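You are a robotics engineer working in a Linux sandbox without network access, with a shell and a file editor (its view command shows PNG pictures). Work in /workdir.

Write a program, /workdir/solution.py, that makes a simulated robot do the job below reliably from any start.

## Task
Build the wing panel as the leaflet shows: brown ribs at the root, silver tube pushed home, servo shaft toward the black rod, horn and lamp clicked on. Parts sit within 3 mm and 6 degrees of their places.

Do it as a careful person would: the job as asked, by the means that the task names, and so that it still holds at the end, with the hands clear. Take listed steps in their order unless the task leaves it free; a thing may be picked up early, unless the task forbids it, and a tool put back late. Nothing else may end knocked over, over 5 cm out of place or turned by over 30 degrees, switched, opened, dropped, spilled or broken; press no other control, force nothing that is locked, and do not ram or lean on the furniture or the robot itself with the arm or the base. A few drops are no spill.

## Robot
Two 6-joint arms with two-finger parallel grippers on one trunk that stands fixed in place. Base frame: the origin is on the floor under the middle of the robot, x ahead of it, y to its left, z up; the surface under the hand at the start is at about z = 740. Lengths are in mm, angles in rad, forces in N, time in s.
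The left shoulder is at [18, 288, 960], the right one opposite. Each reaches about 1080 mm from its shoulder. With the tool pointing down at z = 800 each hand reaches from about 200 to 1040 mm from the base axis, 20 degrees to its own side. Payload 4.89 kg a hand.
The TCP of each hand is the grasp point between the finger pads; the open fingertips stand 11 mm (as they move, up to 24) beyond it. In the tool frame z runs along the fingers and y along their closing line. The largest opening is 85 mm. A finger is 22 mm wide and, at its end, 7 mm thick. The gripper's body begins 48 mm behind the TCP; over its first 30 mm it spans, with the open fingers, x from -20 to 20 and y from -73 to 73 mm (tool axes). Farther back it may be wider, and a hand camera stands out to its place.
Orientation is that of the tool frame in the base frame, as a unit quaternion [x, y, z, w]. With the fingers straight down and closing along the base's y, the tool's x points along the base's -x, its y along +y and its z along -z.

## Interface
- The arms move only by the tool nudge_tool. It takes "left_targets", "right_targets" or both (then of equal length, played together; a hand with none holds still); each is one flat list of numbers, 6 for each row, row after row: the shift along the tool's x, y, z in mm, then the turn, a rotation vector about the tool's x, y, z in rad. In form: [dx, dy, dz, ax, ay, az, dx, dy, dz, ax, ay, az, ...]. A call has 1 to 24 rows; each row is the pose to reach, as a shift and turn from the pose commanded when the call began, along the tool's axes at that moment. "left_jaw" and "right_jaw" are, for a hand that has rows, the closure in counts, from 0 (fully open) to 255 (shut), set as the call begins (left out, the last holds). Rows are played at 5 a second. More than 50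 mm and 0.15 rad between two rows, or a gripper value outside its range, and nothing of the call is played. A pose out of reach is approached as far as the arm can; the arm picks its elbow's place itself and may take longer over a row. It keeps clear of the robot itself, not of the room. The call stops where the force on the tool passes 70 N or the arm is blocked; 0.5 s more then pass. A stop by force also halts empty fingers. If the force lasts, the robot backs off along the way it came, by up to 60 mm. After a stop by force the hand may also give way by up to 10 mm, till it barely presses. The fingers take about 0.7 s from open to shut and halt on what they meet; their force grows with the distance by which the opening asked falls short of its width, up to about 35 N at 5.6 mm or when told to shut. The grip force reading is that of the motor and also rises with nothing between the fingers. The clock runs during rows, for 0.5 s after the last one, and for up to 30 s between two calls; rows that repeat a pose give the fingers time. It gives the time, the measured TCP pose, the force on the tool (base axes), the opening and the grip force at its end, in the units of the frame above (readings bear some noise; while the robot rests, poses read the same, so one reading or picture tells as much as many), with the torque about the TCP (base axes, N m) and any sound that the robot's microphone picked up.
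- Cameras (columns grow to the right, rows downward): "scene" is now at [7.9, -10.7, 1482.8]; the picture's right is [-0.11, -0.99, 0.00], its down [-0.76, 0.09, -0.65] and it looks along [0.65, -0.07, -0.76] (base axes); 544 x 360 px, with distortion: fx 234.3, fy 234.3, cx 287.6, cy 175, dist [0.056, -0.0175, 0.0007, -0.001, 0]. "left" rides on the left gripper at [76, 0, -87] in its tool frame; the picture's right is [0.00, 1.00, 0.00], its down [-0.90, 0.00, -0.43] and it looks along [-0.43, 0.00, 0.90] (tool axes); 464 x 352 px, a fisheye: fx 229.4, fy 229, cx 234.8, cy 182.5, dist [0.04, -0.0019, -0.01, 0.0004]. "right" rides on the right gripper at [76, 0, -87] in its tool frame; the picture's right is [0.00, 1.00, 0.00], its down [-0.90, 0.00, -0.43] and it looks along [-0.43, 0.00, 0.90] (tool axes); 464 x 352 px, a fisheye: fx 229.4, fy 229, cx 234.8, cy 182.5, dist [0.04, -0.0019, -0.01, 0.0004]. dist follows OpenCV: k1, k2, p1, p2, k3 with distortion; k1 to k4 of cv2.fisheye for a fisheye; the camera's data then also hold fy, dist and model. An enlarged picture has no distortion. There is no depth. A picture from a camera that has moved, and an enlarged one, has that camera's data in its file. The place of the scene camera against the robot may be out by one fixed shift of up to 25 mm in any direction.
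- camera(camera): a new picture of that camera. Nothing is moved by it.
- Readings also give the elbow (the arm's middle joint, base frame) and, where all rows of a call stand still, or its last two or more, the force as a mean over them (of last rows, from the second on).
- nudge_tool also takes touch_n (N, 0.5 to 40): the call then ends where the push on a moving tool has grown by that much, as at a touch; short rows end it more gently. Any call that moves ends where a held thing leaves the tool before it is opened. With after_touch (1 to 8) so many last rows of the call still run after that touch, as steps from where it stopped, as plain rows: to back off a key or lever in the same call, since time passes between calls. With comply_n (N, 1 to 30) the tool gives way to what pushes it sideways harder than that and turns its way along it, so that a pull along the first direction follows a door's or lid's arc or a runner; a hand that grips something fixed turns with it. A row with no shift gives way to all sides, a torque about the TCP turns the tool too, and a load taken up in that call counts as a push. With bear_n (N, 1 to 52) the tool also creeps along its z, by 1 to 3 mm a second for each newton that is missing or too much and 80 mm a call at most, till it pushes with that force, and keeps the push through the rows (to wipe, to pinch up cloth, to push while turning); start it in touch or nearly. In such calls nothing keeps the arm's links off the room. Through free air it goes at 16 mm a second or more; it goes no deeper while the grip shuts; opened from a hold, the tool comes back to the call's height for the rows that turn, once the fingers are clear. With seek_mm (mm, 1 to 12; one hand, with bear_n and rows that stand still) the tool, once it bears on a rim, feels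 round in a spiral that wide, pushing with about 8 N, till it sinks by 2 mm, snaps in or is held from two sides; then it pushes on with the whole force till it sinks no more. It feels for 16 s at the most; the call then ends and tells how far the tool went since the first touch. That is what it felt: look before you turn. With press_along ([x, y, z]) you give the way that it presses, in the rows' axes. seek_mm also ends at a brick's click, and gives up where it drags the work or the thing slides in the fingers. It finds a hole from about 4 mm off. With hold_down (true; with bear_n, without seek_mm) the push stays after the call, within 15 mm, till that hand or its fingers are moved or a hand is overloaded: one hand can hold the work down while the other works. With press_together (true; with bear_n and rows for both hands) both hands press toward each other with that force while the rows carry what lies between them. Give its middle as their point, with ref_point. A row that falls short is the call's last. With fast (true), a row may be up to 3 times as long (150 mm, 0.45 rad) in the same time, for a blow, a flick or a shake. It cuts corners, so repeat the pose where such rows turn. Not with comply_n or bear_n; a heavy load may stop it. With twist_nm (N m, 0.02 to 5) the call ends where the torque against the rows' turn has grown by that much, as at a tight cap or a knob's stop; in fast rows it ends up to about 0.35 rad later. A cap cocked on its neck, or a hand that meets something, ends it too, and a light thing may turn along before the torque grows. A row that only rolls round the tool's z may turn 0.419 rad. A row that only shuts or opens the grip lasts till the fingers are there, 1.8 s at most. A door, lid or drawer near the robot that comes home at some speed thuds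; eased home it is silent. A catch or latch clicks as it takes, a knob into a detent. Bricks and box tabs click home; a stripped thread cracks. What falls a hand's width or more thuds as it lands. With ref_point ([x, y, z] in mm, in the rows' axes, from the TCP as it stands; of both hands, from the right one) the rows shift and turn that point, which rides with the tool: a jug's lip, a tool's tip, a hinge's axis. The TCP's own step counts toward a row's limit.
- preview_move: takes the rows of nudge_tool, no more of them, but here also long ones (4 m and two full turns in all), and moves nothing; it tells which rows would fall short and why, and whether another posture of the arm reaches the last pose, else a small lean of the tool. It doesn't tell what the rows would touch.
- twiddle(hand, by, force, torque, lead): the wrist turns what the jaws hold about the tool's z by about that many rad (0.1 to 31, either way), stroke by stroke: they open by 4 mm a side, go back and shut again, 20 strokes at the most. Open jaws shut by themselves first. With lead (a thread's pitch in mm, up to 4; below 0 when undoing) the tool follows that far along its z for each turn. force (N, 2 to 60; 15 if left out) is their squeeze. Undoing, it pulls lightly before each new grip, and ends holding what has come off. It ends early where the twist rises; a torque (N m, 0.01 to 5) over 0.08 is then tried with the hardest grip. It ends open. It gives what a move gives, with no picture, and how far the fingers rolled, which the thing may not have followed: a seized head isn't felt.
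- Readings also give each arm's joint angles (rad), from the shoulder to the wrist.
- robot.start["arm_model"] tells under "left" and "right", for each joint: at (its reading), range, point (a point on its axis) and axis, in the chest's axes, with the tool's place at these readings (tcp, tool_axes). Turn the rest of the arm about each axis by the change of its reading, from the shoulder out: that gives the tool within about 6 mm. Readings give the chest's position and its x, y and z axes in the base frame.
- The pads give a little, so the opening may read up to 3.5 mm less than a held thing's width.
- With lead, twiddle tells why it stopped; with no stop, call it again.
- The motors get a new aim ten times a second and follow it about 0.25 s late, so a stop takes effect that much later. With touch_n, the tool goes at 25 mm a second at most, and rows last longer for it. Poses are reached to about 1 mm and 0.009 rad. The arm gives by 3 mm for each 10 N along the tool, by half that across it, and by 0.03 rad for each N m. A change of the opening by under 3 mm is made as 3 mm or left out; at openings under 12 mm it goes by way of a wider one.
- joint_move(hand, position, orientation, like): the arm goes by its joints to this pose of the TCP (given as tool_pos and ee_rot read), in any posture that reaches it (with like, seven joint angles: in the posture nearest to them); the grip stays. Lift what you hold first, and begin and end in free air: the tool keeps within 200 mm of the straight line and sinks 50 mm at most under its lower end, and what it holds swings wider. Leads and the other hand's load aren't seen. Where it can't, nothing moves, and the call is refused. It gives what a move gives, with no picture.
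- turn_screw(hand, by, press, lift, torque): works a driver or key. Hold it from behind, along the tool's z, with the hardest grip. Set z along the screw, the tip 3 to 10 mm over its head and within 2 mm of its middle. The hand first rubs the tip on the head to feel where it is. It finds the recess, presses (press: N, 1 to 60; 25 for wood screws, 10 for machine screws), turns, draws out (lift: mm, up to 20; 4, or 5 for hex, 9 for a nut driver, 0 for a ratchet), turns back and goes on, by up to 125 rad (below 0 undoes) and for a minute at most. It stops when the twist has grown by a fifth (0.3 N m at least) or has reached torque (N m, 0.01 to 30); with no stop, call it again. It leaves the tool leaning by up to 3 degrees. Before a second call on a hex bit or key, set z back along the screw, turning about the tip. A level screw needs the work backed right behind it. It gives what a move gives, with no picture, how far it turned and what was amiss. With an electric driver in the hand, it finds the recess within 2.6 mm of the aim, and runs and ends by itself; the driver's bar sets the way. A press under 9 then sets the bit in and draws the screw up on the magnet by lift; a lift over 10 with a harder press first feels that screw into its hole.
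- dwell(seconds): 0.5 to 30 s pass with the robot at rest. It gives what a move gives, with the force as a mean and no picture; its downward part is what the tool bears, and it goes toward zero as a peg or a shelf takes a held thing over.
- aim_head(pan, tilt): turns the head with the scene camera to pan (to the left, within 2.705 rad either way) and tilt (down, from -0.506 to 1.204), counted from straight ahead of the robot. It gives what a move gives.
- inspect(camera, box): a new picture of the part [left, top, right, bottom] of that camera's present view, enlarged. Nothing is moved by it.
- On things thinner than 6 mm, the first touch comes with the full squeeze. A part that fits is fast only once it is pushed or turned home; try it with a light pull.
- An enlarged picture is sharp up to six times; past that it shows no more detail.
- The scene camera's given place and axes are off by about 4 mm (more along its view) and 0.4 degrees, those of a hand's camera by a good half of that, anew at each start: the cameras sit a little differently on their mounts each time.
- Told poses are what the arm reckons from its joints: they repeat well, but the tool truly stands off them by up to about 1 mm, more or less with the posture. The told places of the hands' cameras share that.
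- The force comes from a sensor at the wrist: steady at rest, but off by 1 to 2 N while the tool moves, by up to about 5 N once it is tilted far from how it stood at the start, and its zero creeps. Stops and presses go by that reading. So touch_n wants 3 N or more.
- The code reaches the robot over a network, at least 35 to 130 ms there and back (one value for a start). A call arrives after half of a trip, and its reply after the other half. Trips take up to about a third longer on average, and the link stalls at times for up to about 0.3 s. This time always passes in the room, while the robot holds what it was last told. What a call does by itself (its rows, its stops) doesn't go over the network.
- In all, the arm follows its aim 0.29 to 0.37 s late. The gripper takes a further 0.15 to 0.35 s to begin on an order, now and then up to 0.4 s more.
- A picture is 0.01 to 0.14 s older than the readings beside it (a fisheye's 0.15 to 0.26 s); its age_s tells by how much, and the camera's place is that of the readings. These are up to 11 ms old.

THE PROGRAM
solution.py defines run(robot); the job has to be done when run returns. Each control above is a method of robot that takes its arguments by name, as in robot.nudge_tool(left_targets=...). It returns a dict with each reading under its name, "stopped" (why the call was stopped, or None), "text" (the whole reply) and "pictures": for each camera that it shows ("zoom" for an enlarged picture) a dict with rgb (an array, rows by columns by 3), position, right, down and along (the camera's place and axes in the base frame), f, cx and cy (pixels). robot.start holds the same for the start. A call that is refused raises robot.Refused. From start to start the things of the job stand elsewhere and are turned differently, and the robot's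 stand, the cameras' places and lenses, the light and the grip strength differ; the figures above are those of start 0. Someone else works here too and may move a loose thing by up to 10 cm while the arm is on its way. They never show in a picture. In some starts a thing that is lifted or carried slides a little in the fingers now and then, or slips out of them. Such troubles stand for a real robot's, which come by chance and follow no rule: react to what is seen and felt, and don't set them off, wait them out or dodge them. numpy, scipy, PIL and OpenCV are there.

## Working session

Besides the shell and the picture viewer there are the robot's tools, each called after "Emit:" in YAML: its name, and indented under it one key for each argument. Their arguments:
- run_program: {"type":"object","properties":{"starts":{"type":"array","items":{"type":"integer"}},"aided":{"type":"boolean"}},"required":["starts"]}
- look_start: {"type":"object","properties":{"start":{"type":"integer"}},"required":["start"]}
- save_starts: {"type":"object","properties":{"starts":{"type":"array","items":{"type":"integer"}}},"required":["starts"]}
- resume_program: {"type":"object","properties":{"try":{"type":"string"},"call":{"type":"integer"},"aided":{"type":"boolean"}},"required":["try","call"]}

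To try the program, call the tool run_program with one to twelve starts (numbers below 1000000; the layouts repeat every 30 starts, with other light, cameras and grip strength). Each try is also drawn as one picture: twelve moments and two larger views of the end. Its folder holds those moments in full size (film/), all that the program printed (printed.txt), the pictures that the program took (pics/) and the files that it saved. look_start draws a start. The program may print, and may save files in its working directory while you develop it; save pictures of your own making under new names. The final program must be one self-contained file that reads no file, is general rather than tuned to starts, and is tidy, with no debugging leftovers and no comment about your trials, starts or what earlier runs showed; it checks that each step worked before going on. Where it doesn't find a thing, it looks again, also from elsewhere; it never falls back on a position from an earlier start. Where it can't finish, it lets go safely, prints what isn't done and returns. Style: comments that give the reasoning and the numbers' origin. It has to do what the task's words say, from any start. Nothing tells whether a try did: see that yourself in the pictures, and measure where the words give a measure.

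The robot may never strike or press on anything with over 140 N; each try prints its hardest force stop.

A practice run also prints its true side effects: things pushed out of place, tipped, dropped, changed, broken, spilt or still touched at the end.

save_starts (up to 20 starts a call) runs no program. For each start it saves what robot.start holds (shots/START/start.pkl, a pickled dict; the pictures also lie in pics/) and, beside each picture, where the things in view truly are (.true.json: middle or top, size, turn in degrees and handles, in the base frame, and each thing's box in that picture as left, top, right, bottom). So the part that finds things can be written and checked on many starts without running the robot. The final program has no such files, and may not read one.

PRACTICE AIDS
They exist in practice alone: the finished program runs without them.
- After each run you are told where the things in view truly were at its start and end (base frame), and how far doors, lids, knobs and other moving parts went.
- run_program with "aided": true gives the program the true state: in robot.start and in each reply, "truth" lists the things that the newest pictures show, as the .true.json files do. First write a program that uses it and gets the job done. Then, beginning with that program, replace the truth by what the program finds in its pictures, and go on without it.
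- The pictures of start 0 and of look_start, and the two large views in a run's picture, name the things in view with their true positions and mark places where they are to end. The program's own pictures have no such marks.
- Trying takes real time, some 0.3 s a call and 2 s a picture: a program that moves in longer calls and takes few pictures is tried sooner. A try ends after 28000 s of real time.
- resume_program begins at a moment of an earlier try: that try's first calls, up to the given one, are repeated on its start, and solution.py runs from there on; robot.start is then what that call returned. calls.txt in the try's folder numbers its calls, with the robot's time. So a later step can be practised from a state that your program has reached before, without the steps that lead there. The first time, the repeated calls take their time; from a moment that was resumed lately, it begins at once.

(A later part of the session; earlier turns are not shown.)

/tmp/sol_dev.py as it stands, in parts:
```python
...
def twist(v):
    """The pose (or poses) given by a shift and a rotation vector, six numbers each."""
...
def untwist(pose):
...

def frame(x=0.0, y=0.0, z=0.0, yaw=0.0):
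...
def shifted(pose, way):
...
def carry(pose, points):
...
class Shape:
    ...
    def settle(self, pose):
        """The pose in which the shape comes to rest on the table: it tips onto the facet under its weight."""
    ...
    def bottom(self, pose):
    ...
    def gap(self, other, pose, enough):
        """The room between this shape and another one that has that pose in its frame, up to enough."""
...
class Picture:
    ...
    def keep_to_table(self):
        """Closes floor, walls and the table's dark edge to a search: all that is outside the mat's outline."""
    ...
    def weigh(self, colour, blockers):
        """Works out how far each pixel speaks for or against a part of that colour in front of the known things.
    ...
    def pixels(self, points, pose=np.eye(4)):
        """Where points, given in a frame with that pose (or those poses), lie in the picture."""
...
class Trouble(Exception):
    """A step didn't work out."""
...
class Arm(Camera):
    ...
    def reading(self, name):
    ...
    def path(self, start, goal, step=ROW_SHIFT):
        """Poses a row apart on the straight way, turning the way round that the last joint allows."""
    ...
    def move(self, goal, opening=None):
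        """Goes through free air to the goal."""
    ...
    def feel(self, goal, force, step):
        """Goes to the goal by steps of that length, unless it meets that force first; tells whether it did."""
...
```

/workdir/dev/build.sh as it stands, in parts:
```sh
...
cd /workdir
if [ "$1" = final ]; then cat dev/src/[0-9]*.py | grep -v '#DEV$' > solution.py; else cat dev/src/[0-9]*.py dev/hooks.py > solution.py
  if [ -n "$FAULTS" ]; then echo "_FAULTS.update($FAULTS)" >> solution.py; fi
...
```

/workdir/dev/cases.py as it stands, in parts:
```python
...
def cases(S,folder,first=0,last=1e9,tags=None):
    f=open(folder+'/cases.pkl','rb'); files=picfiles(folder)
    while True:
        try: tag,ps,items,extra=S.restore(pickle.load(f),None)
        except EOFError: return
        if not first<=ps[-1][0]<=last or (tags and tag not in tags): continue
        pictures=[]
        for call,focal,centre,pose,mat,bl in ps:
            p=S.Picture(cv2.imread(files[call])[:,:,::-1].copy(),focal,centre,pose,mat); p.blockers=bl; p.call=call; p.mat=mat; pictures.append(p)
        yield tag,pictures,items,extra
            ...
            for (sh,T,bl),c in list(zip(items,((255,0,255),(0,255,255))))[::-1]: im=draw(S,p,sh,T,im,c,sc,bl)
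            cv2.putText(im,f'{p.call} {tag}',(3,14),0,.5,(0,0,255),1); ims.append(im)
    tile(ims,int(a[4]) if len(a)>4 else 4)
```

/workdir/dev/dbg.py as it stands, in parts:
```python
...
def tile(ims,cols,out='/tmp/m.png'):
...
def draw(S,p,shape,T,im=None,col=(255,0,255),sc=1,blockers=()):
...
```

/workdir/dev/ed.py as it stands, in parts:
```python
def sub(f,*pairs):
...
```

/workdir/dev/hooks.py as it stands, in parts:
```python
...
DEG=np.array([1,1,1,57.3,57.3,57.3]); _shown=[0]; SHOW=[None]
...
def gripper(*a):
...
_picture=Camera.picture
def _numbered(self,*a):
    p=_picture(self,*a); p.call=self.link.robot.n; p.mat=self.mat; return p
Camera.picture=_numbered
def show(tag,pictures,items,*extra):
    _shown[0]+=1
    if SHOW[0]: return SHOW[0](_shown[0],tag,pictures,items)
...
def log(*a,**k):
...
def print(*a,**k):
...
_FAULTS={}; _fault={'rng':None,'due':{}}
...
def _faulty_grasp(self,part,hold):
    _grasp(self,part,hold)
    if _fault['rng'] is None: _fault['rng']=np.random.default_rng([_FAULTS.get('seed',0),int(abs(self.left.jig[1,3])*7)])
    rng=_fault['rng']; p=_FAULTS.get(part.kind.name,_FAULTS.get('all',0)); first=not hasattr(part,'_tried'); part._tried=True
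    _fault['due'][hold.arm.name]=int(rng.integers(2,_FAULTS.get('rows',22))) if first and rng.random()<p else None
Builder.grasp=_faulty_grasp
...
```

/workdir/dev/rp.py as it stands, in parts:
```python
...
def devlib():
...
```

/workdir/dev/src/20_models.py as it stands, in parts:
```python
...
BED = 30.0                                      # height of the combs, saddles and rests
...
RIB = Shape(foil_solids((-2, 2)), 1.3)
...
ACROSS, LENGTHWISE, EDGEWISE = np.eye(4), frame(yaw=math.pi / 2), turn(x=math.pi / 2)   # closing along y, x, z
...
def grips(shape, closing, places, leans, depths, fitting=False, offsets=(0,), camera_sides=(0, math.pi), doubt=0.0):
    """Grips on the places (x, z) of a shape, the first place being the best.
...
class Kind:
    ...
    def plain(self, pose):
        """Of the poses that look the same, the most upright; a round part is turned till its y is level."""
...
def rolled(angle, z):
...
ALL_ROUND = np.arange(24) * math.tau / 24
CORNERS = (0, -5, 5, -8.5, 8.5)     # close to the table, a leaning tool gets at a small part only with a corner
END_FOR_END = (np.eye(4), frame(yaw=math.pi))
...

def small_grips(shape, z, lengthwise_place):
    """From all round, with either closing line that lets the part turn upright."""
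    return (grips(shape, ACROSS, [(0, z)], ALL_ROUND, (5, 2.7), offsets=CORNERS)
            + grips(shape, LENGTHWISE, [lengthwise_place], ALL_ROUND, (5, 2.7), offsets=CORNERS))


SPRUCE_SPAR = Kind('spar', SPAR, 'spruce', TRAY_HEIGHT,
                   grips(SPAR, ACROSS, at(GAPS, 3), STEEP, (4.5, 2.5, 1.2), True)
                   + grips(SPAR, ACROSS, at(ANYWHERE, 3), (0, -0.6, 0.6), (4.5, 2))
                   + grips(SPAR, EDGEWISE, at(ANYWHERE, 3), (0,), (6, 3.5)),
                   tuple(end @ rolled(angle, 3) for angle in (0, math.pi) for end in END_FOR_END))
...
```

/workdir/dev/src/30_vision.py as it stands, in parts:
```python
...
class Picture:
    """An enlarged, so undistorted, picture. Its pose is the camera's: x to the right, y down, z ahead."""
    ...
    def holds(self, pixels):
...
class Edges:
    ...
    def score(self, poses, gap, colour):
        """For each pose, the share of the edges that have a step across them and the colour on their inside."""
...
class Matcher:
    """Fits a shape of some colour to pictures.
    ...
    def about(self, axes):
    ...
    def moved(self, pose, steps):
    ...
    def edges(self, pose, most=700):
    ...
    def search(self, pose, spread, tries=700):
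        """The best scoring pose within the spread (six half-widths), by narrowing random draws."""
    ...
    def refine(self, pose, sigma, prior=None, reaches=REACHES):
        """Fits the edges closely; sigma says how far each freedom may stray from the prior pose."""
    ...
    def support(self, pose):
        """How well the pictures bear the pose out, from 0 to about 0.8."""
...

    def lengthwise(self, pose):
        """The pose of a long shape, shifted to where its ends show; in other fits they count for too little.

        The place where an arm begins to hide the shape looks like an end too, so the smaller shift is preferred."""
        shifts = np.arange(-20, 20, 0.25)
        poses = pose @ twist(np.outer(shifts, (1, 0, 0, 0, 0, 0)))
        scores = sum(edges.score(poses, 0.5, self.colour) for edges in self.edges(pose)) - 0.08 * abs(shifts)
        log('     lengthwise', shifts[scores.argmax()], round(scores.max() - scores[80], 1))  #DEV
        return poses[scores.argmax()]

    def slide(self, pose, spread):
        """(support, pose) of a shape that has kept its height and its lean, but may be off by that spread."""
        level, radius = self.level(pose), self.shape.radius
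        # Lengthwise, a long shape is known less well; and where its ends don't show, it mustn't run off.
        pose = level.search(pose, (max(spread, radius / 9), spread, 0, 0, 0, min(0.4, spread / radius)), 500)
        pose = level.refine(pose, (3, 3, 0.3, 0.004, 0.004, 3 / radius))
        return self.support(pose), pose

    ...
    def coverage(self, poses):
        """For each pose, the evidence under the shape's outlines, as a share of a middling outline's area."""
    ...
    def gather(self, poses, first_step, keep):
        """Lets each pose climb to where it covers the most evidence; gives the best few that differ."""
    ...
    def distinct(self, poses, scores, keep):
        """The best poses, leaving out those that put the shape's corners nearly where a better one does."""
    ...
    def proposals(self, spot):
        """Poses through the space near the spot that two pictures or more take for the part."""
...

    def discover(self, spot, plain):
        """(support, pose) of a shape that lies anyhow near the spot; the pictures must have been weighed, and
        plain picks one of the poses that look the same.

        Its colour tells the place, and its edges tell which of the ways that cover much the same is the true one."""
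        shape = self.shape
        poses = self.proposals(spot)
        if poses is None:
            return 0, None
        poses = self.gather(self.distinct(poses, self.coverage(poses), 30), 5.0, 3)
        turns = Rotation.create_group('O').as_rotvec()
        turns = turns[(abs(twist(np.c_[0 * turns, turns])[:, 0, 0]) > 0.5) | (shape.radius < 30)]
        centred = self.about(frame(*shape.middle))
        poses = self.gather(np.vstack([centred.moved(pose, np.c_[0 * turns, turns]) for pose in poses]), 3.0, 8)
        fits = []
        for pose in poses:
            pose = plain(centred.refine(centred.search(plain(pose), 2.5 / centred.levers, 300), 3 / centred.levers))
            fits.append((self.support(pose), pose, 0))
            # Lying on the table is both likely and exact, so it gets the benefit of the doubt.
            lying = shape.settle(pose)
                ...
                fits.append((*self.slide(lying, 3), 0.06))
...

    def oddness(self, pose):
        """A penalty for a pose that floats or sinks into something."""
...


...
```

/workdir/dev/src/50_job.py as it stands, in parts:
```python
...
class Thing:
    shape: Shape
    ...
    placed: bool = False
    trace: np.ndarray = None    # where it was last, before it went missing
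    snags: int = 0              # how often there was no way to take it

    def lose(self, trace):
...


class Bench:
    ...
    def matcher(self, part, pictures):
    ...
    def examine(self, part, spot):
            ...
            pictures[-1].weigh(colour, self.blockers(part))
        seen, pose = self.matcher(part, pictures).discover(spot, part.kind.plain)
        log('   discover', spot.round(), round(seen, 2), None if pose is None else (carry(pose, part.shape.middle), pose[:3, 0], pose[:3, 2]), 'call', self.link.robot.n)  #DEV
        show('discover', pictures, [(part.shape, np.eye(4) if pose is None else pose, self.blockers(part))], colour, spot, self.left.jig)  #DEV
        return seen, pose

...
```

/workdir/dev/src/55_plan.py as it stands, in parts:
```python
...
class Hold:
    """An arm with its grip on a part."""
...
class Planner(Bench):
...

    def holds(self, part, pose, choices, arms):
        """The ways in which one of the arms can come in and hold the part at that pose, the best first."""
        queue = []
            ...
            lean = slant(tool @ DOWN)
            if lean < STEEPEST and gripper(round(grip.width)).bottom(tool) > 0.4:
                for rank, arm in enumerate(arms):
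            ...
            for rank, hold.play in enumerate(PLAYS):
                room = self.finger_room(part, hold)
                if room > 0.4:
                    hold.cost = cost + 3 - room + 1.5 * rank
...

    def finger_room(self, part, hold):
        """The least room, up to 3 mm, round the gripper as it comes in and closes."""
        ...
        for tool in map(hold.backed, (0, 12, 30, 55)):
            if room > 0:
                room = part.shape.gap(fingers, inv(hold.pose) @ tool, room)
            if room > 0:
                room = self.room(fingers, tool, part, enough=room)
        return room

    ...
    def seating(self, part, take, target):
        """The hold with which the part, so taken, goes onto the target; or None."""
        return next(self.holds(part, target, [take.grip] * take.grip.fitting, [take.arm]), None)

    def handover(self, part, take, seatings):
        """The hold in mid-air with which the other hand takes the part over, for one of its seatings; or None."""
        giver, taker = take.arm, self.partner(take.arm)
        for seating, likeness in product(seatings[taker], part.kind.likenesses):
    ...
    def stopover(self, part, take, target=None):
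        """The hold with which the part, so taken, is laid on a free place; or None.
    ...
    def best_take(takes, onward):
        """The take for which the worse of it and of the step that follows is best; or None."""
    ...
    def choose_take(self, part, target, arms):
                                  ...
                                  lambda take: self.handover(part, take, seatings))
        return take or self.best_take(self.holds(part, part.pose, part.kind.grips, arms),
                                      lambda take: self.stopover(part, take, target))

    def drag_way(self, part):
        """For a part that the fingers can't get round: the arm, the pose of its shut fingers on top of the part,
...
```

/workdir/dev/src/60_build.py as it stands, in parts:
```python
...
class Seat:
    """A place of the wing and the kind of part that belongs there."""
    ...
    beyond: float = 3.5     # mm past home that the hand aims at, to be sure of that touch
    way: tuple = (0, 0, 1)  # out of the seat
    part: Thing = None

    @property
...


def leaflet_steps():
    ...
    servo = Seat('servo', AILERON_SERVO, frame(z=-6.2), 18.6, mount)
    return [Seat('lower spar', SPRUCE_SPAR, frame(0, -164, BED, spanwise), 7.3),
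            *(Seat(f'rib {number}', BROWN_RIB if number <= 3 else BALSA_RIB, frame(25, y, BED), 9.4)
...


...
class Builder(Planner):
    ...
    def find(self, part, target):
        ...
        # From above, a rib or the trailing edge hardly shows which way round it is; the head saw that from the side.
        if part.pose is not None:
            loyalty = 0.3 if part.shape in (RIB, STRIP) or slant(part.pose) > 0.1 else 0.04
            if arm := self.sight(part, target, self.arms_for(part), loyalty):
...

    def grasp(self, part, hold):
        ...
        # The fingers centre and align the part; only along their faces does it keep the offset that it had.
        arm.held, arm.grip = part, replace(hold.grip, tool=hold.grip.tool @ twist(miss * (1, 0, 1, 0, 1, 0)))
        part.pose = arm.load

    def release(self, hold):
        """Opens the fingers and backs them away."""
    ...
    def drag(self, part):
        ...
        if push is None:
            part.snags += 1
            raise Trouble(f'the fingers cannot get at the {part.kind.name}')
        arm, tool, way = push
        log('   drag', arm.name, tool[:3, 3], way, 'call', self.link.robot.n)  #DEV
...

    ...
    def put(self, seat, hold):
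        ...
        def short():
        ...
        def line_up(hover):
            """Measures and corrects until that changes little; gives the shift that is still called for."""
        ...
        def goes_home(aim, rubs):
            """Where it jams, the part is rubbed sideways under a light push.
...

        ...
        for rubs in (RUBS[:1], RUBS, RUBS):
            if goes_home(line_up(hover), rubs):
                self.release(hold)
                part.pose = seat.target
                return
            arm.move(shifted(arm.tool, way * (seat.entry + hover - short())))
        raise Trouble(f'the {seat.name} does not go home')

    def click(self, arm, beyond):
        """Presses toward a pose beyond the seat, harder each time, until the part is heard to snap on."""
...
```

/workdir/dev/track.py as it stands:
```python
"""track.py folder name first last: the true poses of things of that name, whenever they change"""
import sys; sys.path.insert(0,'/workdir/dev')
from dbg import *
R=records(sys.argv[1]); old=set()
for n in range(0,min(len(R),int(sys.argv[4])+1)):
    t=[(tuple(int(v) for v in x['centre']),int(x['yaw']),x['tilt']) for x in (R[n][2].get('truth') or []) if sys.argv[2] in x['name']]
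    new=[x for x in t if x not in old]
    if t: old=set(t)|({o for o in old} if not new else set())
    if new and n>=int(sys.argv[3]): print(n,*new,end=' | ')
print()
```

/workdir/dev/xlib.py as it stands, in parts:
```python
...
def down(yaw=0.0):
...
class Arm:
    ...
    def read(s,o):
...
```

```bash
cd /workdir && grep -n "discover" runs/024_start6/log.txt | awk '{print $0}' | sed 's/array//g; s/  */ /g' | tail -62 | cut -c1-140 | sed -n '1,2p;3,22p' | cut -d: -f2-; python dev/cases.py runs/024_start6 750 860 5 0.5 discover,sight
```

```text
 discover [ 44. -304. 15.] 0.68 (([ 35.9, -298.9, 41.3]), ([1. , 0.09, 0.01]), ([-0.09, 0.99, 0.15])) call 214
 discover [-15. 166. 15.] 0.5 (([ 14.2 , 159.34, 14.71]), ([ 0.96, -0.28, 0.06]), ([-0.06, 0.02, 1. ])) call 473
 discover [-117. 145. 15.] 0.58 (([-109.54, 158.88, 3.09]), ([ 0., 1., -0.]), ([0., 0., 1.])) call 574
 discover [45. 56. 15.] 0.46 (([46.64, 52.52, 14.27]), ([ 0.09, 0.95, -0.29]), ([-0.11, 0.3 , 0.95])) call 692
 discover [-187. -230. 15.] 0.49 (([-189.85, -230.9 , 17.37]), ([ 0.38, -0.84, 0.39]), ([-0.93, -0.36, 0.12])) call 756
 discover [-188. -230. 15.] 0.29 (([-187.18, -231.61, 11.38]), ([-0.35, 0.87, -0.34]), ([-0.43, -0.48, -0.76])) call 788
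 discover [ 3. -215. 15.] 0.26 (([ 62.42, -243.98, 12.5 ]), ([ 0.55, -0.78, -0.3 ]), ([ 0.71, 0.62, -0.33])) call 796
 discover [-32. -78. 15.] 0.32 (([ 37.76, -110.12, 33.51]), ([ 0.36, -0.92, -0.16]), ([0.93, 0.36, 0.04])) call 804
 discover [-196. -218. 0.] 0.27 (([-186.65, -231.78, 10.75]), ([-0.34, 0.87, -0.34]), ([-0.57, -0.49, -0.66])) call 812
 discover [-228. -226. 15.] 0.0 (([-231.56, -224.34, 18.24]), ([-0.09, -0.26, 0.96]), ([0.32, 0.91, 0.28])) call 852
 discover [ 3. -215. 15.] 0.27 (([ 62.37, -269.34, 12.53]), ([ 0.31, -0.93, -0.2 ]), ([ 0.8 , 0.37, -0.46])) call 860
 discover [-32. -79. 15.] 0.28 (([ 37.1 , -109.8 , 34.27]), ([ 0.24, -0.97, -0.02]), ([0.97, 0.24, 0.06])) call 868
 discover [-236. -226. 0.] 0.0 (([-233.29, -221.7 , 19.2 ]), ([-0.39, 0.1 , 0.91]), ([0.27, 0.96, 0.02])) call 876
 discover [-200. -270. 0.] 0 None call 892
 discover [-200. -50. 0.] 0 None call 900
 discover [ 15. -270. 0.] 0.26 (([ 30.08, -317.53, 29.85]), ([ 0.95, -0.18, -0.26]), ([-0.32, -0.55, -0.77])) call 908
 discover [-200. -490. 0.] 0 None call 918
 discover [ 15. -50. 0.] 0.23 (([ 46.91, -65.93, 28.14]), ([-0.15, -0.98, 0.12]), ([ 0.87, -0.18, -0.45])) call 928
 discover [ 15. -490. 0.] 0 None call 938
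 discover [-200. 170. 0.] 0 None call 948
 discover [ 230. -270. 0.] 0.0 (([ 210.04, -336.5 , 40.78]), ([0.49, 0.57, 0.67]), ([-0.18, 0.81, -0.55])) call 956
 discover [ 15. 170. 0.] 0 None call 964
```

View /tmp/m.png

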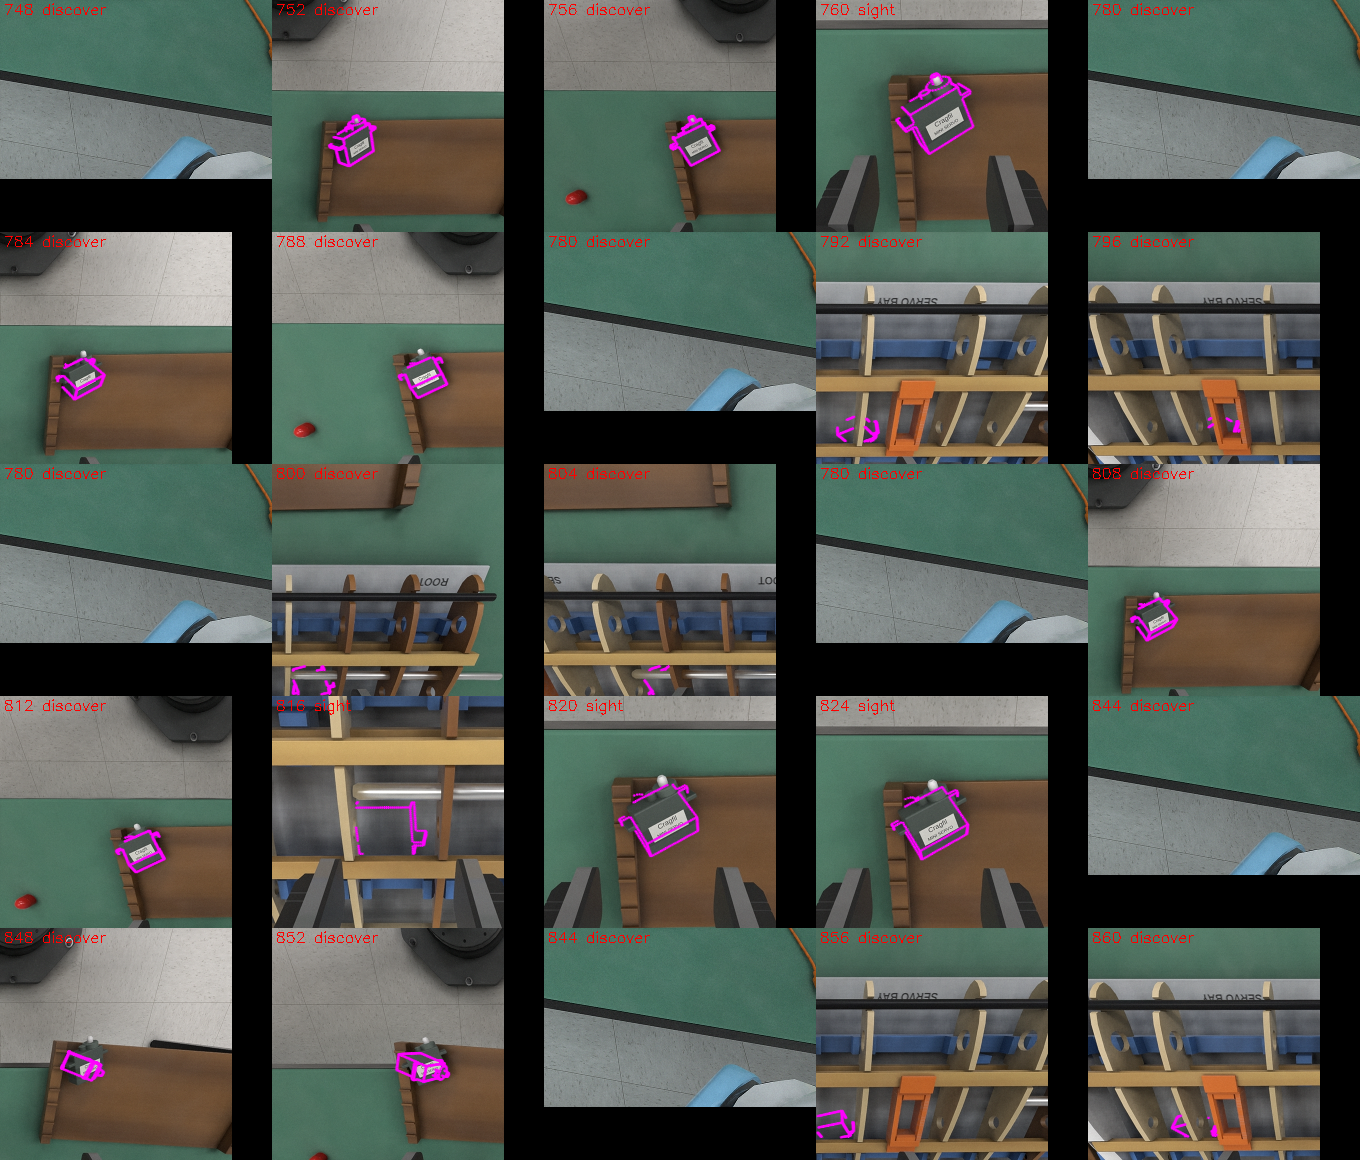

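```bash
cd /workdir && python dev/track.py runs/024_start0 plywood 120 507 | cut -c1-900; grep -v "^     near\|fits\|ways\|lengthwise\|discover" runs/024_start0/log.txt | awk '/== rib 1/,0' | sed 's/array//g; s/  */ /g' | cut -c1-130 | sed -n '8,40p'; python dev/cases.py runs/024_start0 140 180 4 0.62 discover,sight
```

```text
123 ((761, -337, 759), -94, 0) | 125 ((761, -337, 784), -94, 0) | 126 ((761, -336, 759), -94, 0) | 412 ((756, -427, 759), -93, 0) | 414 ((755, -427, 784), -93, 0) | 415 ((755, -427, 800), -93, 0) | 417 ((743, 115, 806), -90, 0) | 418 ((744, 115, 800), -90, 0) | 421 ((743, 115, 797), -90, 0) | 422 ((743, 115, 784), -90, 0) | 436 ((761, -337, 759), -94, 0) ((752, -487, 759), -93, 0) | 438 ((752, -487, 784), -93, 0) | 439 ((752, -487, 800), -93, 0) | 441 ((743, 70, 806), -90, 0) | 442 ((743, 70, 800), -90, 0) | 445 ((743, 70, 797), -90, 0) | 446 ((743, 70, 784), -90, 0) | 
 spots [(0.2, ([ 36., -442.])), (2.3, ([-162., -170.])), (2.8, ([ 17., -544.])), (3.4, ([ 20., -596.])), (4.8, ([-30., 236.]))]
 sight [-0.45 -0.02 -0.11 0. 0.46 -0.19] 0.28
 sight [-4.75 0.8 0.9 0.06 0.81 -0.46] 0.28
 sight [ 4.64 0.36 1.77 0.04 -2.14 0.32] 0.23
 sight [ 4.9 -0.36 0.9 -0. 0.13 0.07] 0.33
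 grasp left [-25. 0. 10.] dir [ 0. 1. -0.] w 28.0 lean 0.42 roll -0.88 cost 3.7 call 346
 closed 11.2 miss [ 0.06 0.2 0.27 -0.04 -0.06 0.13] force [0.8, 0.2, 1.1]
rib 1: the fingers did not close on the brown rib
 spots [(1.6, ([-122., -171.])), (2.2, ([ 37., -442.])), (3.2, ([-29., 237.])), (3.8, ([ 18., -557.]))]
 sight [-2.23 0.01 0.15 0. 0.15 0. ] 0.39
rib 1: the fingers cannot get at the brown rib
 sight [-0.49 -0.19 0.07 0.01 -0.01 -0.1 ] 0.64
 grasp right [ 0. 0. 19.] dir [ 0. 0. -1.] w 4.0 lean 0.0 roll 0.14 cost 0.0 call 410
 closed 4.0 miss [ 0.08 -0.37 -0.16 0.21 0.2 -0.03] force [-0.1, 0.5, 0.4]
 held [-0.11 -0.42 0.21 0.08 0.16 -0.01] 0.53 jig [718.74 114.62 739.66] call 420
 feel [0. 0.] [ 0.26 0.22 -0.09 0.07 0.28 -0.21] [0.2, -0.7, 1.2] stopped in row 12 (right hand): the force on the tool changed by
 placed [ 0.05 0.28 0.08 0.14 0.09 -0.16] 0.58
== rib 2 call 427 t 618.7
 sight [ 1.32 -0.34 0.11 -0.01 -0.05 -0.05] 0.63
 grasp right [ 0. 0. 19.] dir [ 0. 0. -1.] w 4.0 lean 0.0 roll 0.23 cost 0.0 call 434
 closed 4.0 miss [-0.13 -0.08 -0.01 0.07 -0.22 -0.15] force [-0.2, 0.1, 0.2]
 held [-0.13 -0.19 0.1 0.02 0.05 -0.15] 0.54 jig [719.02 114.73 739.81] call 444
 feel [0. 0.] [ 0.35 -0.19 0.3 0.13 0.02 0.09] [0.8, 0.1, 1.1] stopped in row 12 (right hand): the force on the tool changed by as
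 placed [ 0.49 -0.22 0.05 0.02 0.04 0.1 ] 0.56
== rib 3 call 451 t 650.8
 sight [ 1.24 -0. 0.16 0. -0.09 0. ] 0.35
rib 3: the fingers cannot get at the brown rib
 sight [-0.7 0. 0.1 0. 0.03 -0. ] 0.35
rib 3: the fingers cannot get at the brown rib
 sight [-1.13 -0. -0.09 -0. 0.01 -0. ] 0.39
rib 3: the fingers cannot get at the brown rib
 sight [ 0.46 -0.01 -0.18 -0. -0.05 -0. ] 0.37
rib 3: the fingers cannot get at the brown rib
```

View /tmp/m.png

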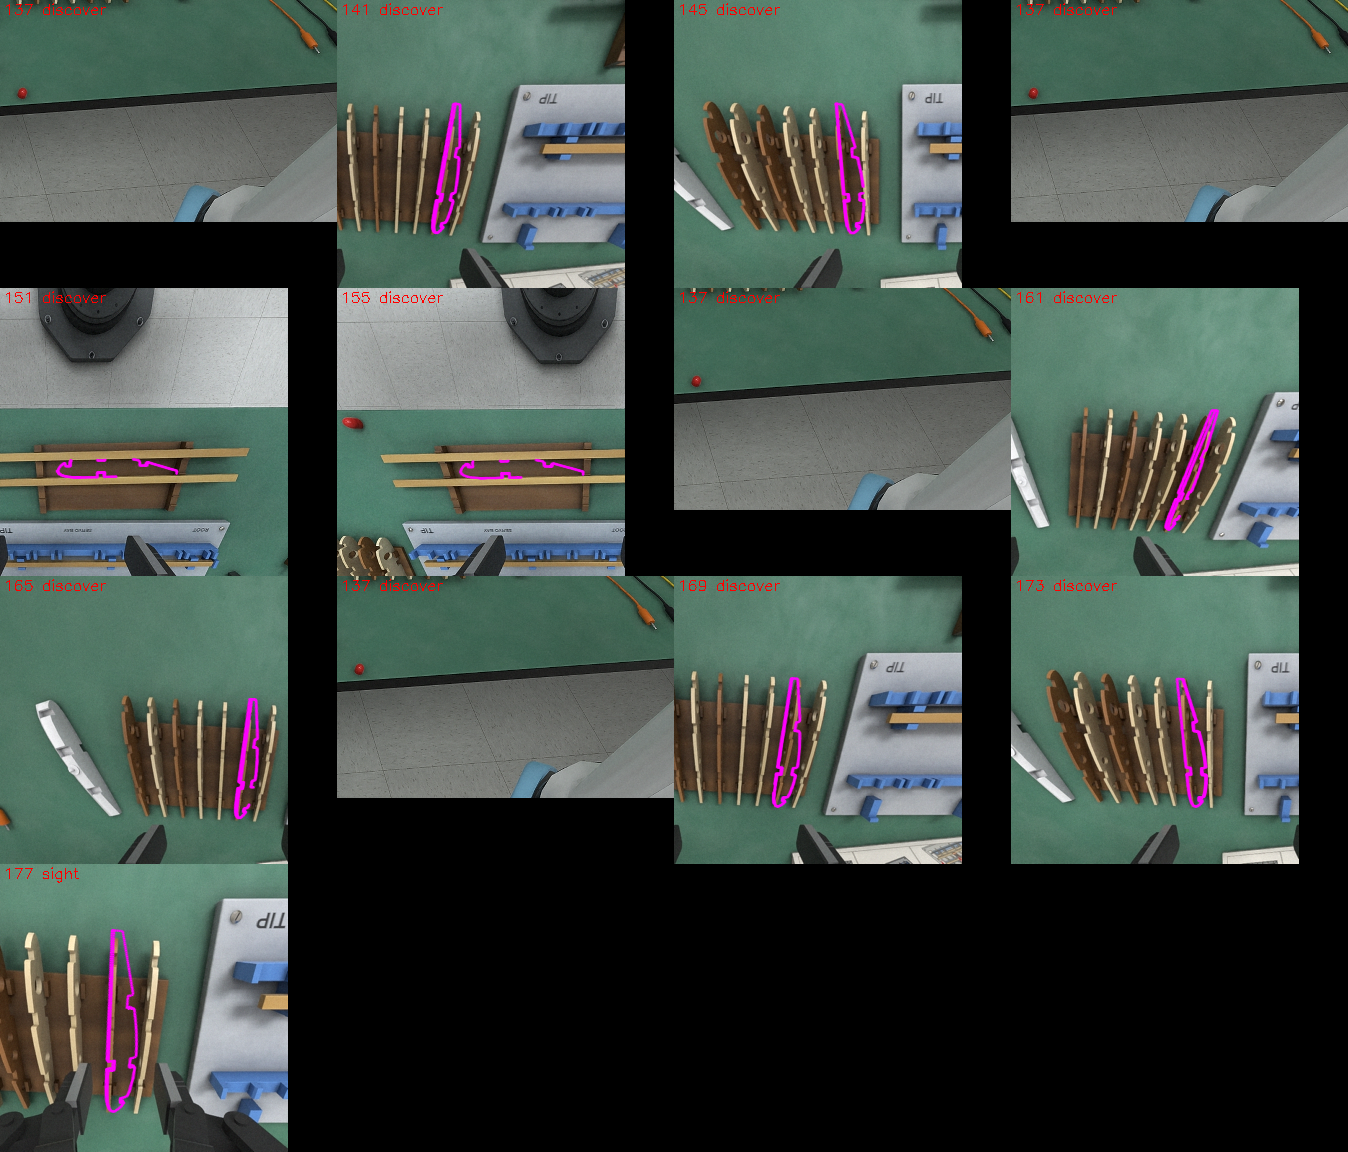

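```bash
cd /workdir && cat > /tmp/t3.py <<'E'
import sys; sys.path.insert(0,'/workdir/dev')
from cases import *
S=devlib()
for tag,ps,items,extra in cases(S,'runs/024_start0',140,146,['discover']):
    ims=[]
    for p in ps:
        p.keep_to_table(); p.weigh(extra[0],items[0][2])
        at=p.pixels(np.array([[43,-452,15.]]))[0].astype(int); r=130
        x0,y0=max(at[0]-r,0),max(at[1]-r,0); w=np.s_[y0:y0+2*r,x0:x0+2*r]
        z=lambda im:cv2.resize(np.ascontiguousarray(im[w]),(400,400),interpolation=cv2.INTER_CUBIC)
        ims.append(z(p.rgb[:,:,::-1]))
        ims.append(z(cv2.cvtColor(((p.evidence+0.6)/1.6*255).clip(0,255).astype(np.uint8),cv2.COLOR_GRAY2BGR)))
        t=np.dstack([(p.tones[2]+1.0)*160,(p.tones[1]+0.05)*1400,(p.tones[0]-0.3)*350]).clip(0,255).astype(np.uint8); ims.append(z(t))
    tile(ims[:3]+ims[6:],3)
E
python /tmp/t3.py
```

```text
Traceback (most recent call last):
  File "/tmp/t3.py", line 11, in <module>
    ims.append(z(p.rgb[:,:,::-1]))
               ~^^^^^^^^^^^^^^^^^
  File "/tmp/t3.py", line 10, in <lambda>
    z=lambda im:cv2.resize(np.ascontiguousarray(im[w]),(400,400),interpolation=cv2.INTER_CUBIC)
                ~~~~~~~~~~^^^^^^^^^^^^^^^^^^^^^^^^^^^^^^^^^^^^^^^^^^^^^^^^^^^^^^^^^^^^^^^^^^^^^
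cv2.error: OpenCV(4.12.0) /io/opencv/modules/imgproc/src/resize.cpp:4208: error: (-215:Assertion failed) !ssize.empty() in function 'resize'
```

View /tmp/m.png

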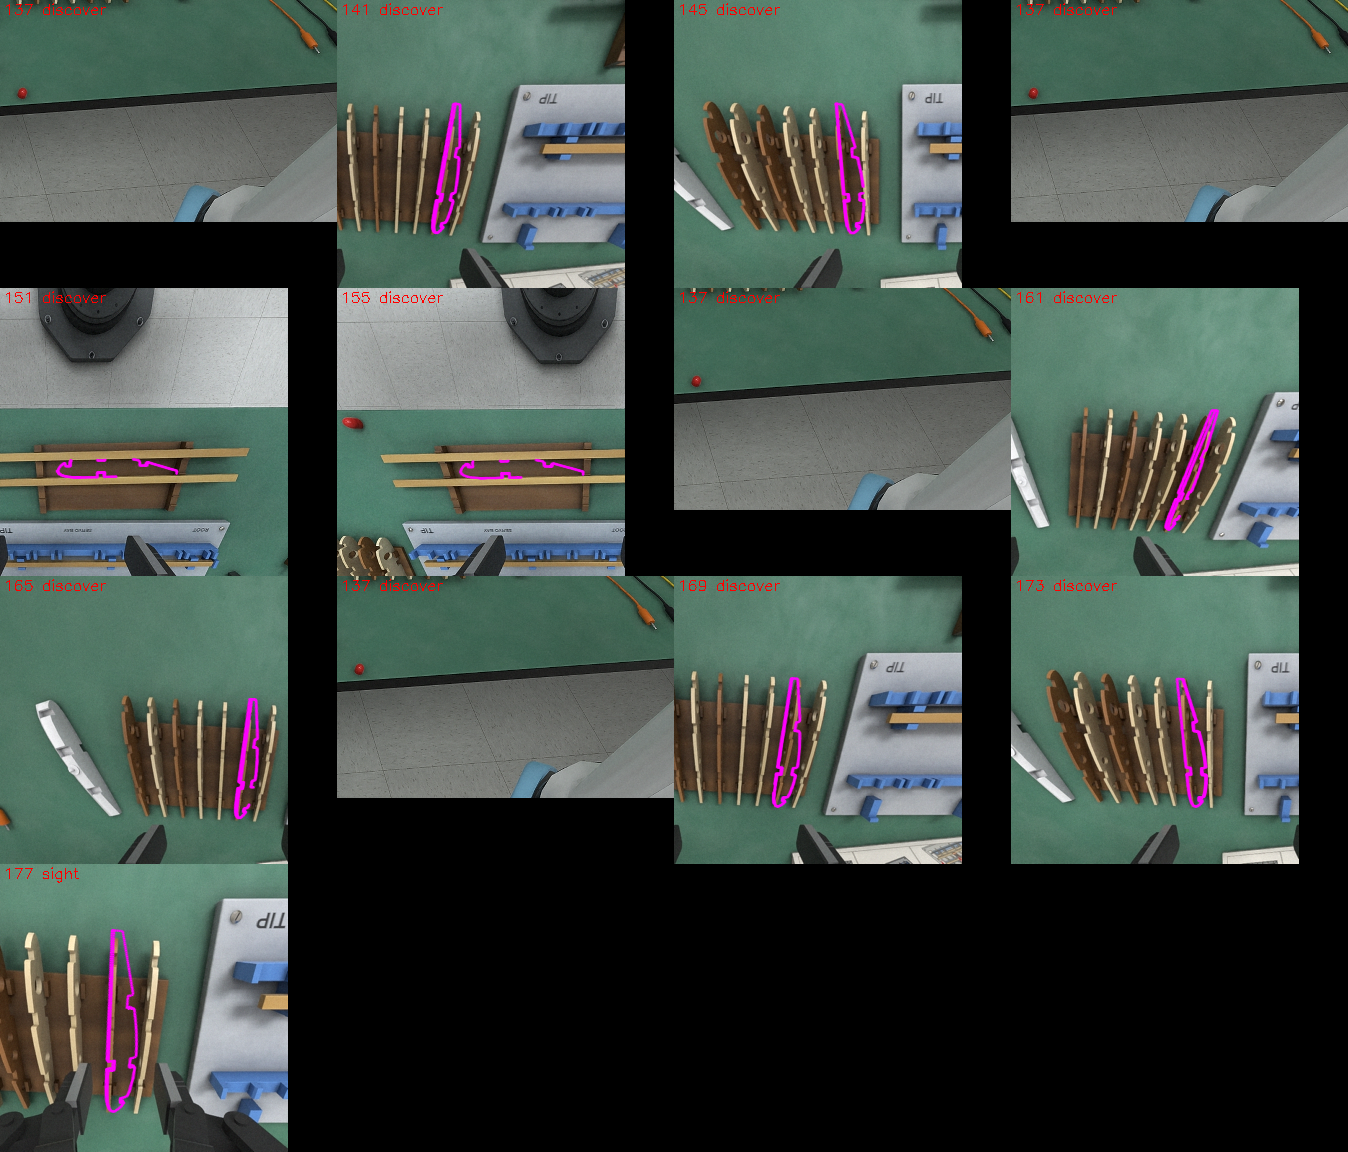

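```bash
cd /workdir && python - <<'E'
import sys; sys.path.insert(0,'dev')
from ed import sub
sub('30_vision.py',
('    def lengthwise(self, pose):','    def slide(self'),
'''    def lengthwise(self, pose):
        """The pose of a long shape, shifted to where its ends show; in other fits they count for too little.

        The place where an arm begins to hide the shape looks like an end too, so a shift has to pay for itself."""
        shifts = np.arange(-20, 20, 0.25)
        poses = pose @ twist(np.outer(shifts, (1, 0, 0, 0, 0, 0)))
        scores = sum(edges.score(poses, 0.5, self.colour) for edges in self.edges(pose))
        scores -= 0.05 * abs(shifts) + 0.9 * np.tanh(abs(shifts))
        log('     lengthwise', shifts[scores.argmax()], round(scores.max() - scores[80], 1))  #DEV
        return poses[scores.argmax()]

''',
('    def discover(self, spot, plain):','    def oddness(self'),
'''    def discover(self, spot, plain, hints):
        """(support, pose) of a shape that lies anyhow near the spot, or about at one of the hints; the pictures
        must have been weighed, and plain picks one of the poses that look the same.

        Its colour tells the place, and its edges tell which of the ways that cover much the same is the true one."""
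        shape, centred = self.shape, self.about(frame(*self.shape.middle))
        poses, starts = self.proposals(spot), list(hints)
        if poses is not None:
            poses = self.gather(self.distinct(poses, self.coverage(poses), 30), 5.0, 3)
            turns = Rotation.create_group('O').as_rotvec()
            turns = turns[(abs(twist(np.c_[0 * turns, turns])[:, 0, 0]) > 0.5) | (shape.radius < 30)]
            turned = [centred.moved(pose, np.c_[0 * turns, turns]) for pose in poses]
            starts += list(self.gather(np.vstack(turned), 3.0, 8))
            # On a ground of its own colour, only the ends of a rib stand out; it may be rolled anyhow about them.
            if shape is RIB:
                starts += [poses[0] @ end @ rolled(angle, 6) for end in END_FOR_END for angle in ALL_ROUND]
        fits = []
        for pose in starts:
            pose = plain(centred.refine(centred.search(plain(pose), 3 / centred.levers, 300), 3 / centred.levers))
            fits.append((self.support(pose), pose, 0))
            # Lying on the table is both likely and exact, so it gets the benefit of the doubt.
            lying = shape.settle(pose)
            if norm(carry(pose, shape.corners) - carry(lying, shape.corners), axis=1).max() < 7:
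                fits.append((*self.slide(lying, 3), 0.06))
        if not fits:
            return 0, None
        scores = [seen + bonus + 0.4 * self.coverage(pose[None])[0] - self.oddness(pose) for seen, pose, bonus in fits]
        seen, pose, _ = fits[np.argmax(scores)]
        log('     fits', [(int(i), round(scores[i], 2), round(fits[i][0], 2)) for i in np.argsort(scores)[::-1][:4]], 'cover', round(self.coverage(pose[None])[0], 2), 'odd', round(self.oddness(pose), 2))  #DEV
        return seen * (self.coverage(pose[None])[0] > 0.1), plain(pose)

''')
sub('50_job.py',
"    trace: np.ndarray = None    # where it was last, before it went missing\n",
"    trace: np.ndarray = None    # where it was last, before it went missing\n    berth: np.ndarray = None    # where it was last picked up; it may fall back just there\n",
"        seen, pose = self.matcher(part, pictures).discover(spot, part.kind.plain)\n",
"""        hints = [part.berth] if part.berth is not None and norm(part.berth[:3, 3] - spot) < size + 30 else []
        seen, pose = self.matcher(part, pictures).discover(spot, part.kind.plain, hints)
""",
"colour, spot, self.left.jig)  #DEV","colour, spot, self.left.jig, part.kind, hints)  #DEV")
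sub('20_models.py',
('def small_grips(','SPRUCE_SPAR = '),
'''def small_grips(shape, z, lengthwise_place):
    """From all round, with either closing line that lets the part turn upright; the third gets it out of a corner."""
    return (grips(shape, ACROSS, [(0, z)], ALL_ROUND, (5, 2.7), offsets=CORNERS)
            + grips(shape, LENGTHWISE, [lengthwise_place], ALL_ROUND, (5, 2.7), offsets=CORNERS)
            + grips(shape, EDGEWISE, [(0, shape.middle[2])], ALL_ROUND, (5, 2.7, 1), offsets=CORNERS[:3], doubt=1))


''')
sub('55_plan.py',
'''    def holds(self, part, pose, choices, arms):
        """The ways in which one of the arms can come in and hold the part at that pose, the best first."""''',
'''    def holds(self, part, pose, choices, arms, margin=0.4):
        """The ways in which one of the arms can come in, with that margin, and hold the part at that pose; the best
        first."""''',
"gripper(round(grip.width)).bottom(tool) > 0.4:","gripper(round(grip.width)).bottom(tool) > margin:",
"                room = self.finger_room(part, hold)\n                if room > 0.4:","                room = self.finger_room(part, hold)\n                if room > margin:",
'''            if room > 0:
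                room = part.shape.gap(fingers, inv(hold.pose) @ tool, room)
            if room > 0:
''','''            if room > -1:
                room = part.shape.gap(fingers, inv(hold.pose) @ tool, room)
            if room > -1:
''',
'''        """The hold with which the part, so taken, goes onto the target; or None."""
        return next(self.holds(part, target, [take.grip] * take.grip.fitting, [take.arm]), None)
''','''        """The hold with which the part, so taken, goes onto the target; or None.

        Once the part is held, it will do if the fingertips graze the jig, since a touch ends the way down."""
        margin = -0.9 if take.arm.held is part else 0.4
        return next(self.holds(part, target, [take.grip] * take.grip.fitting, [take.arm], margin), None)
''',
('''        return take or self.best_take(self.holds(part, part.pose, part.kind.grips, arms),''','    def drag_way'),
'''        # Failing all else, any grip will do that gets the part out to a free place.
        for aim in (target, None):
            take = take or self.best_take(self.holds(part, part.pose, part.kind.grips, arms),
                                          lambda take: self.stopover(part, take, aim))
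        return take

''')
sub('60_build.py',
"    way: tuple = (0, 0, 1)  # out of the seat\n","    way: tuple = (0, 0, 1)  # out of the seat\n    butts: bool = False     # whether the part is then slid against the stop at the root\n",
"    return [Seat('lower spar', SPRUCE_SPAR, frame(0, -164, BED, spanwise), 7.3),",
"    # If the lower spar stood out by 1 mm, the wing tip would come down on its end and lever the ribs out.\n    return [Seat('lower spar', SPRUCE_SPAR, frame(0, -163.6, BED, spanwise), 7.3, butts=True),",
'''        if part.pose is not None:
            loyalty''','''        if part.snags and part.pose is not None:
            part.lose(part.pose)
        if part.pose is not None:
            loyalty''',
"        arm.held, arm.grip = part, replace(","        part.berth, part.snags = part.pose, 0\n        arm.held, arm.grip = part, replace(",
'''            part.snags += 1
''','''            part.snags += 1
            self.failed_grips.append(carry(part.pose, part.shape.middle))
''',
'''            if goes_home(line_up(hover), rubs):
                self.release(hold)
''','''            if goes_home(line_up(hover), rubs):
                if seat.butts:
                    arm.feel(frame(y=5) @ arm.tool, 4, 0.5)
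                    log('   butt', untwist(inv(seat.target @ likeness) @ arm.load) * DEG, arm.reading('wrist_force'), self.link.reply['stopped'])  #DEV
                self.release(hold)
''',
'''            arm.move(shifted(arm.tool, way * (seat.entry + hover - short())))
''','''            arm.move(shifted(arm.tool, way * (seat.entry + hover - short())))
            if not self.seating(part, Hold(arm, arm.grip, arm.load), seat.target):
                raise Trouble(f'as it sits in the fingers, they would be in the way')
''',
"raise Trouble(f'as it sits","raise Trouble('as it sits")
h=open('dev/hooks.py').read()
h=h.replace("""    _fault['due'][hold.arm.name]=int(rng.integers(2,_FAULTS.get('rows',22))) if first and rng.random()<p else None""",
"""    rows=_FAULTS.get('early',7) if rng.random()<_FAULTS.get('share',0.7) else _FAULTS.get('rows',22)
    _fault['due'][hold.arm.name]=int(rng.integers(2,rows)) if first and rng.random()<p else None""")
h=h.replace("""    p=_picture(self,*a); p.call=self.link.robot.n; p.mat=self.mat; return p
""","""    p=_picture(self,*a); p.call=self.link.robot.n; p.mat=self.mat
    if max(p.rgb.shape)>700 and not SHOW[0] and getattr(self.link.robot,'replay',False) is not True: cv2.imwrite(f'pano_{p.call}.jpg',p.rgb[:,:,::-1],[1,97,cv2.IMWRITE_JPEG_SAMPLING_FACTOR,0x111111])
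    return p
""")
h+='''
# with faults, a seat that fails is skipped, so that the later parts are tested too
_fit=Builder.fit
def _skipping(self,seat):
    if not _FAULTS: return _fit(self,seat)
    if seat.base and not seat.base.part: return
    try: _fit(self,seat)
    except Trouble as t: print('FAILED',t)
Builder.fit=_skipping
'''
open('dev/hooks.py','w').write(h)
c=open('dev/cases.py').read()
c=c.replace("p=S.Picture(cv2.imread(files[call])[:,:,::-1].copy(),focal,centre,pose,mat);","pano=f'{folder}/pano_{call}.jpg'; p=S.Picture(cv2.imread(pano if os.path.exists(pano) else files[call])[:,:,::-1].copy(),focal,centre,pose,mat);")
open('dev/cases.py','w').write(c)
E
cat > dev/disc.py <<'E'
"""disc.py folder first last [hint]: runs discover again on a run's recorded searches"""
import sys,time; sys.path.insert(0,'/workdir/dev')
from cases import *
S=devlib(); S.show=lambda *a:None; a=sys.argv; ims=[]
for tag,ps,items,extra in cases(S,a[1],int(a[2]),int(a[3]),['discover']):
    sh,old,bl=items[0]; colour,spot=extra[:2]
    kind=extra[3] if len(extra)>3 else next(k for k in vars(S).values() if isinstance(k,S.Kind) and k.shape is sh)
    if max(ps[0].rgb.shape)<700: ps=ps[1:]
    for p in ps: p.keep_to_table(); p.weigh(colour,bl)
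    t=time.time(); m=S.Matcher(ps,sh,colour,bl); seen,pose=m.discover(spot,kind.plain,extra[4] if len(extra)>4 and len(a)>4 else [])
    print(ps[-1].call,kind.name,'old %.2f new %.2f'%(m.support(old),seen),'%.0fs'%(time.time()-t),*([] if pose is None else (S.carry(pose,sh.middle).round(1),pose[:3,0],pose[:3,2])))
    if pose is not None:
        for p in ps[-2:]: im=draw(S,p,sh,pose,None,(255,0,255),.6,bl); cv2.putText(im,f'{p.call}',(3,14),0,.5,(0,0,255),1); ims.append(im)
if ims: tile(ims,4)
E
python dev/disc.py runs/024_start0 140 175
```

```text
     fits [(36, 0.65, 0.44), (44, 0.65, 0.44), (42, 0.65, 0.44), (40, 0.65, 0.44)] cover 0.5 odd 0.0
145 brown rib old 0.31 new 0.44 14s [  42.4 -451.9   19.6] [ 1.   -0.06  0.  ] [-0.    0.01  1.  ]
     fits [(4, 0.39, 0.26), (3, 0.38, 0.28), (55, 0.36, 0.26), (8, 0.36, 0.26)] cover 0.4 odd 0.03
155 brown rib old 0.22 new 0.26 11s [-156.7 -158.1   10.8] [-0.01 -0.99  0.13] [-1.    0.01  0.01]
     fits [(37, 0.64, 0.47), (39, 0.64, 0.47), (43, 0.64, 0.47), (35, 0.64, 0.47)] cover 0.43 odd 0.0
165 brown rib old 0.28 new 0.47 13s [  42.9 -452.5   19.9] [ 1.   -0.06  0.  ] [-0.   -0.01  1.  ]
     fits [(35, 0.65, 0.45), (43, 0.64, 0.44), (39, 0.64, 0.44), (41, 0.64, 0.44)] cover 0.5 odd 0.0
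173 brown rib old 0.23 new 0.45 12s [  42.7 -452.    19.9] [ 1.   -0.06  0.  ] [-0.    0.01  1.  ]
```

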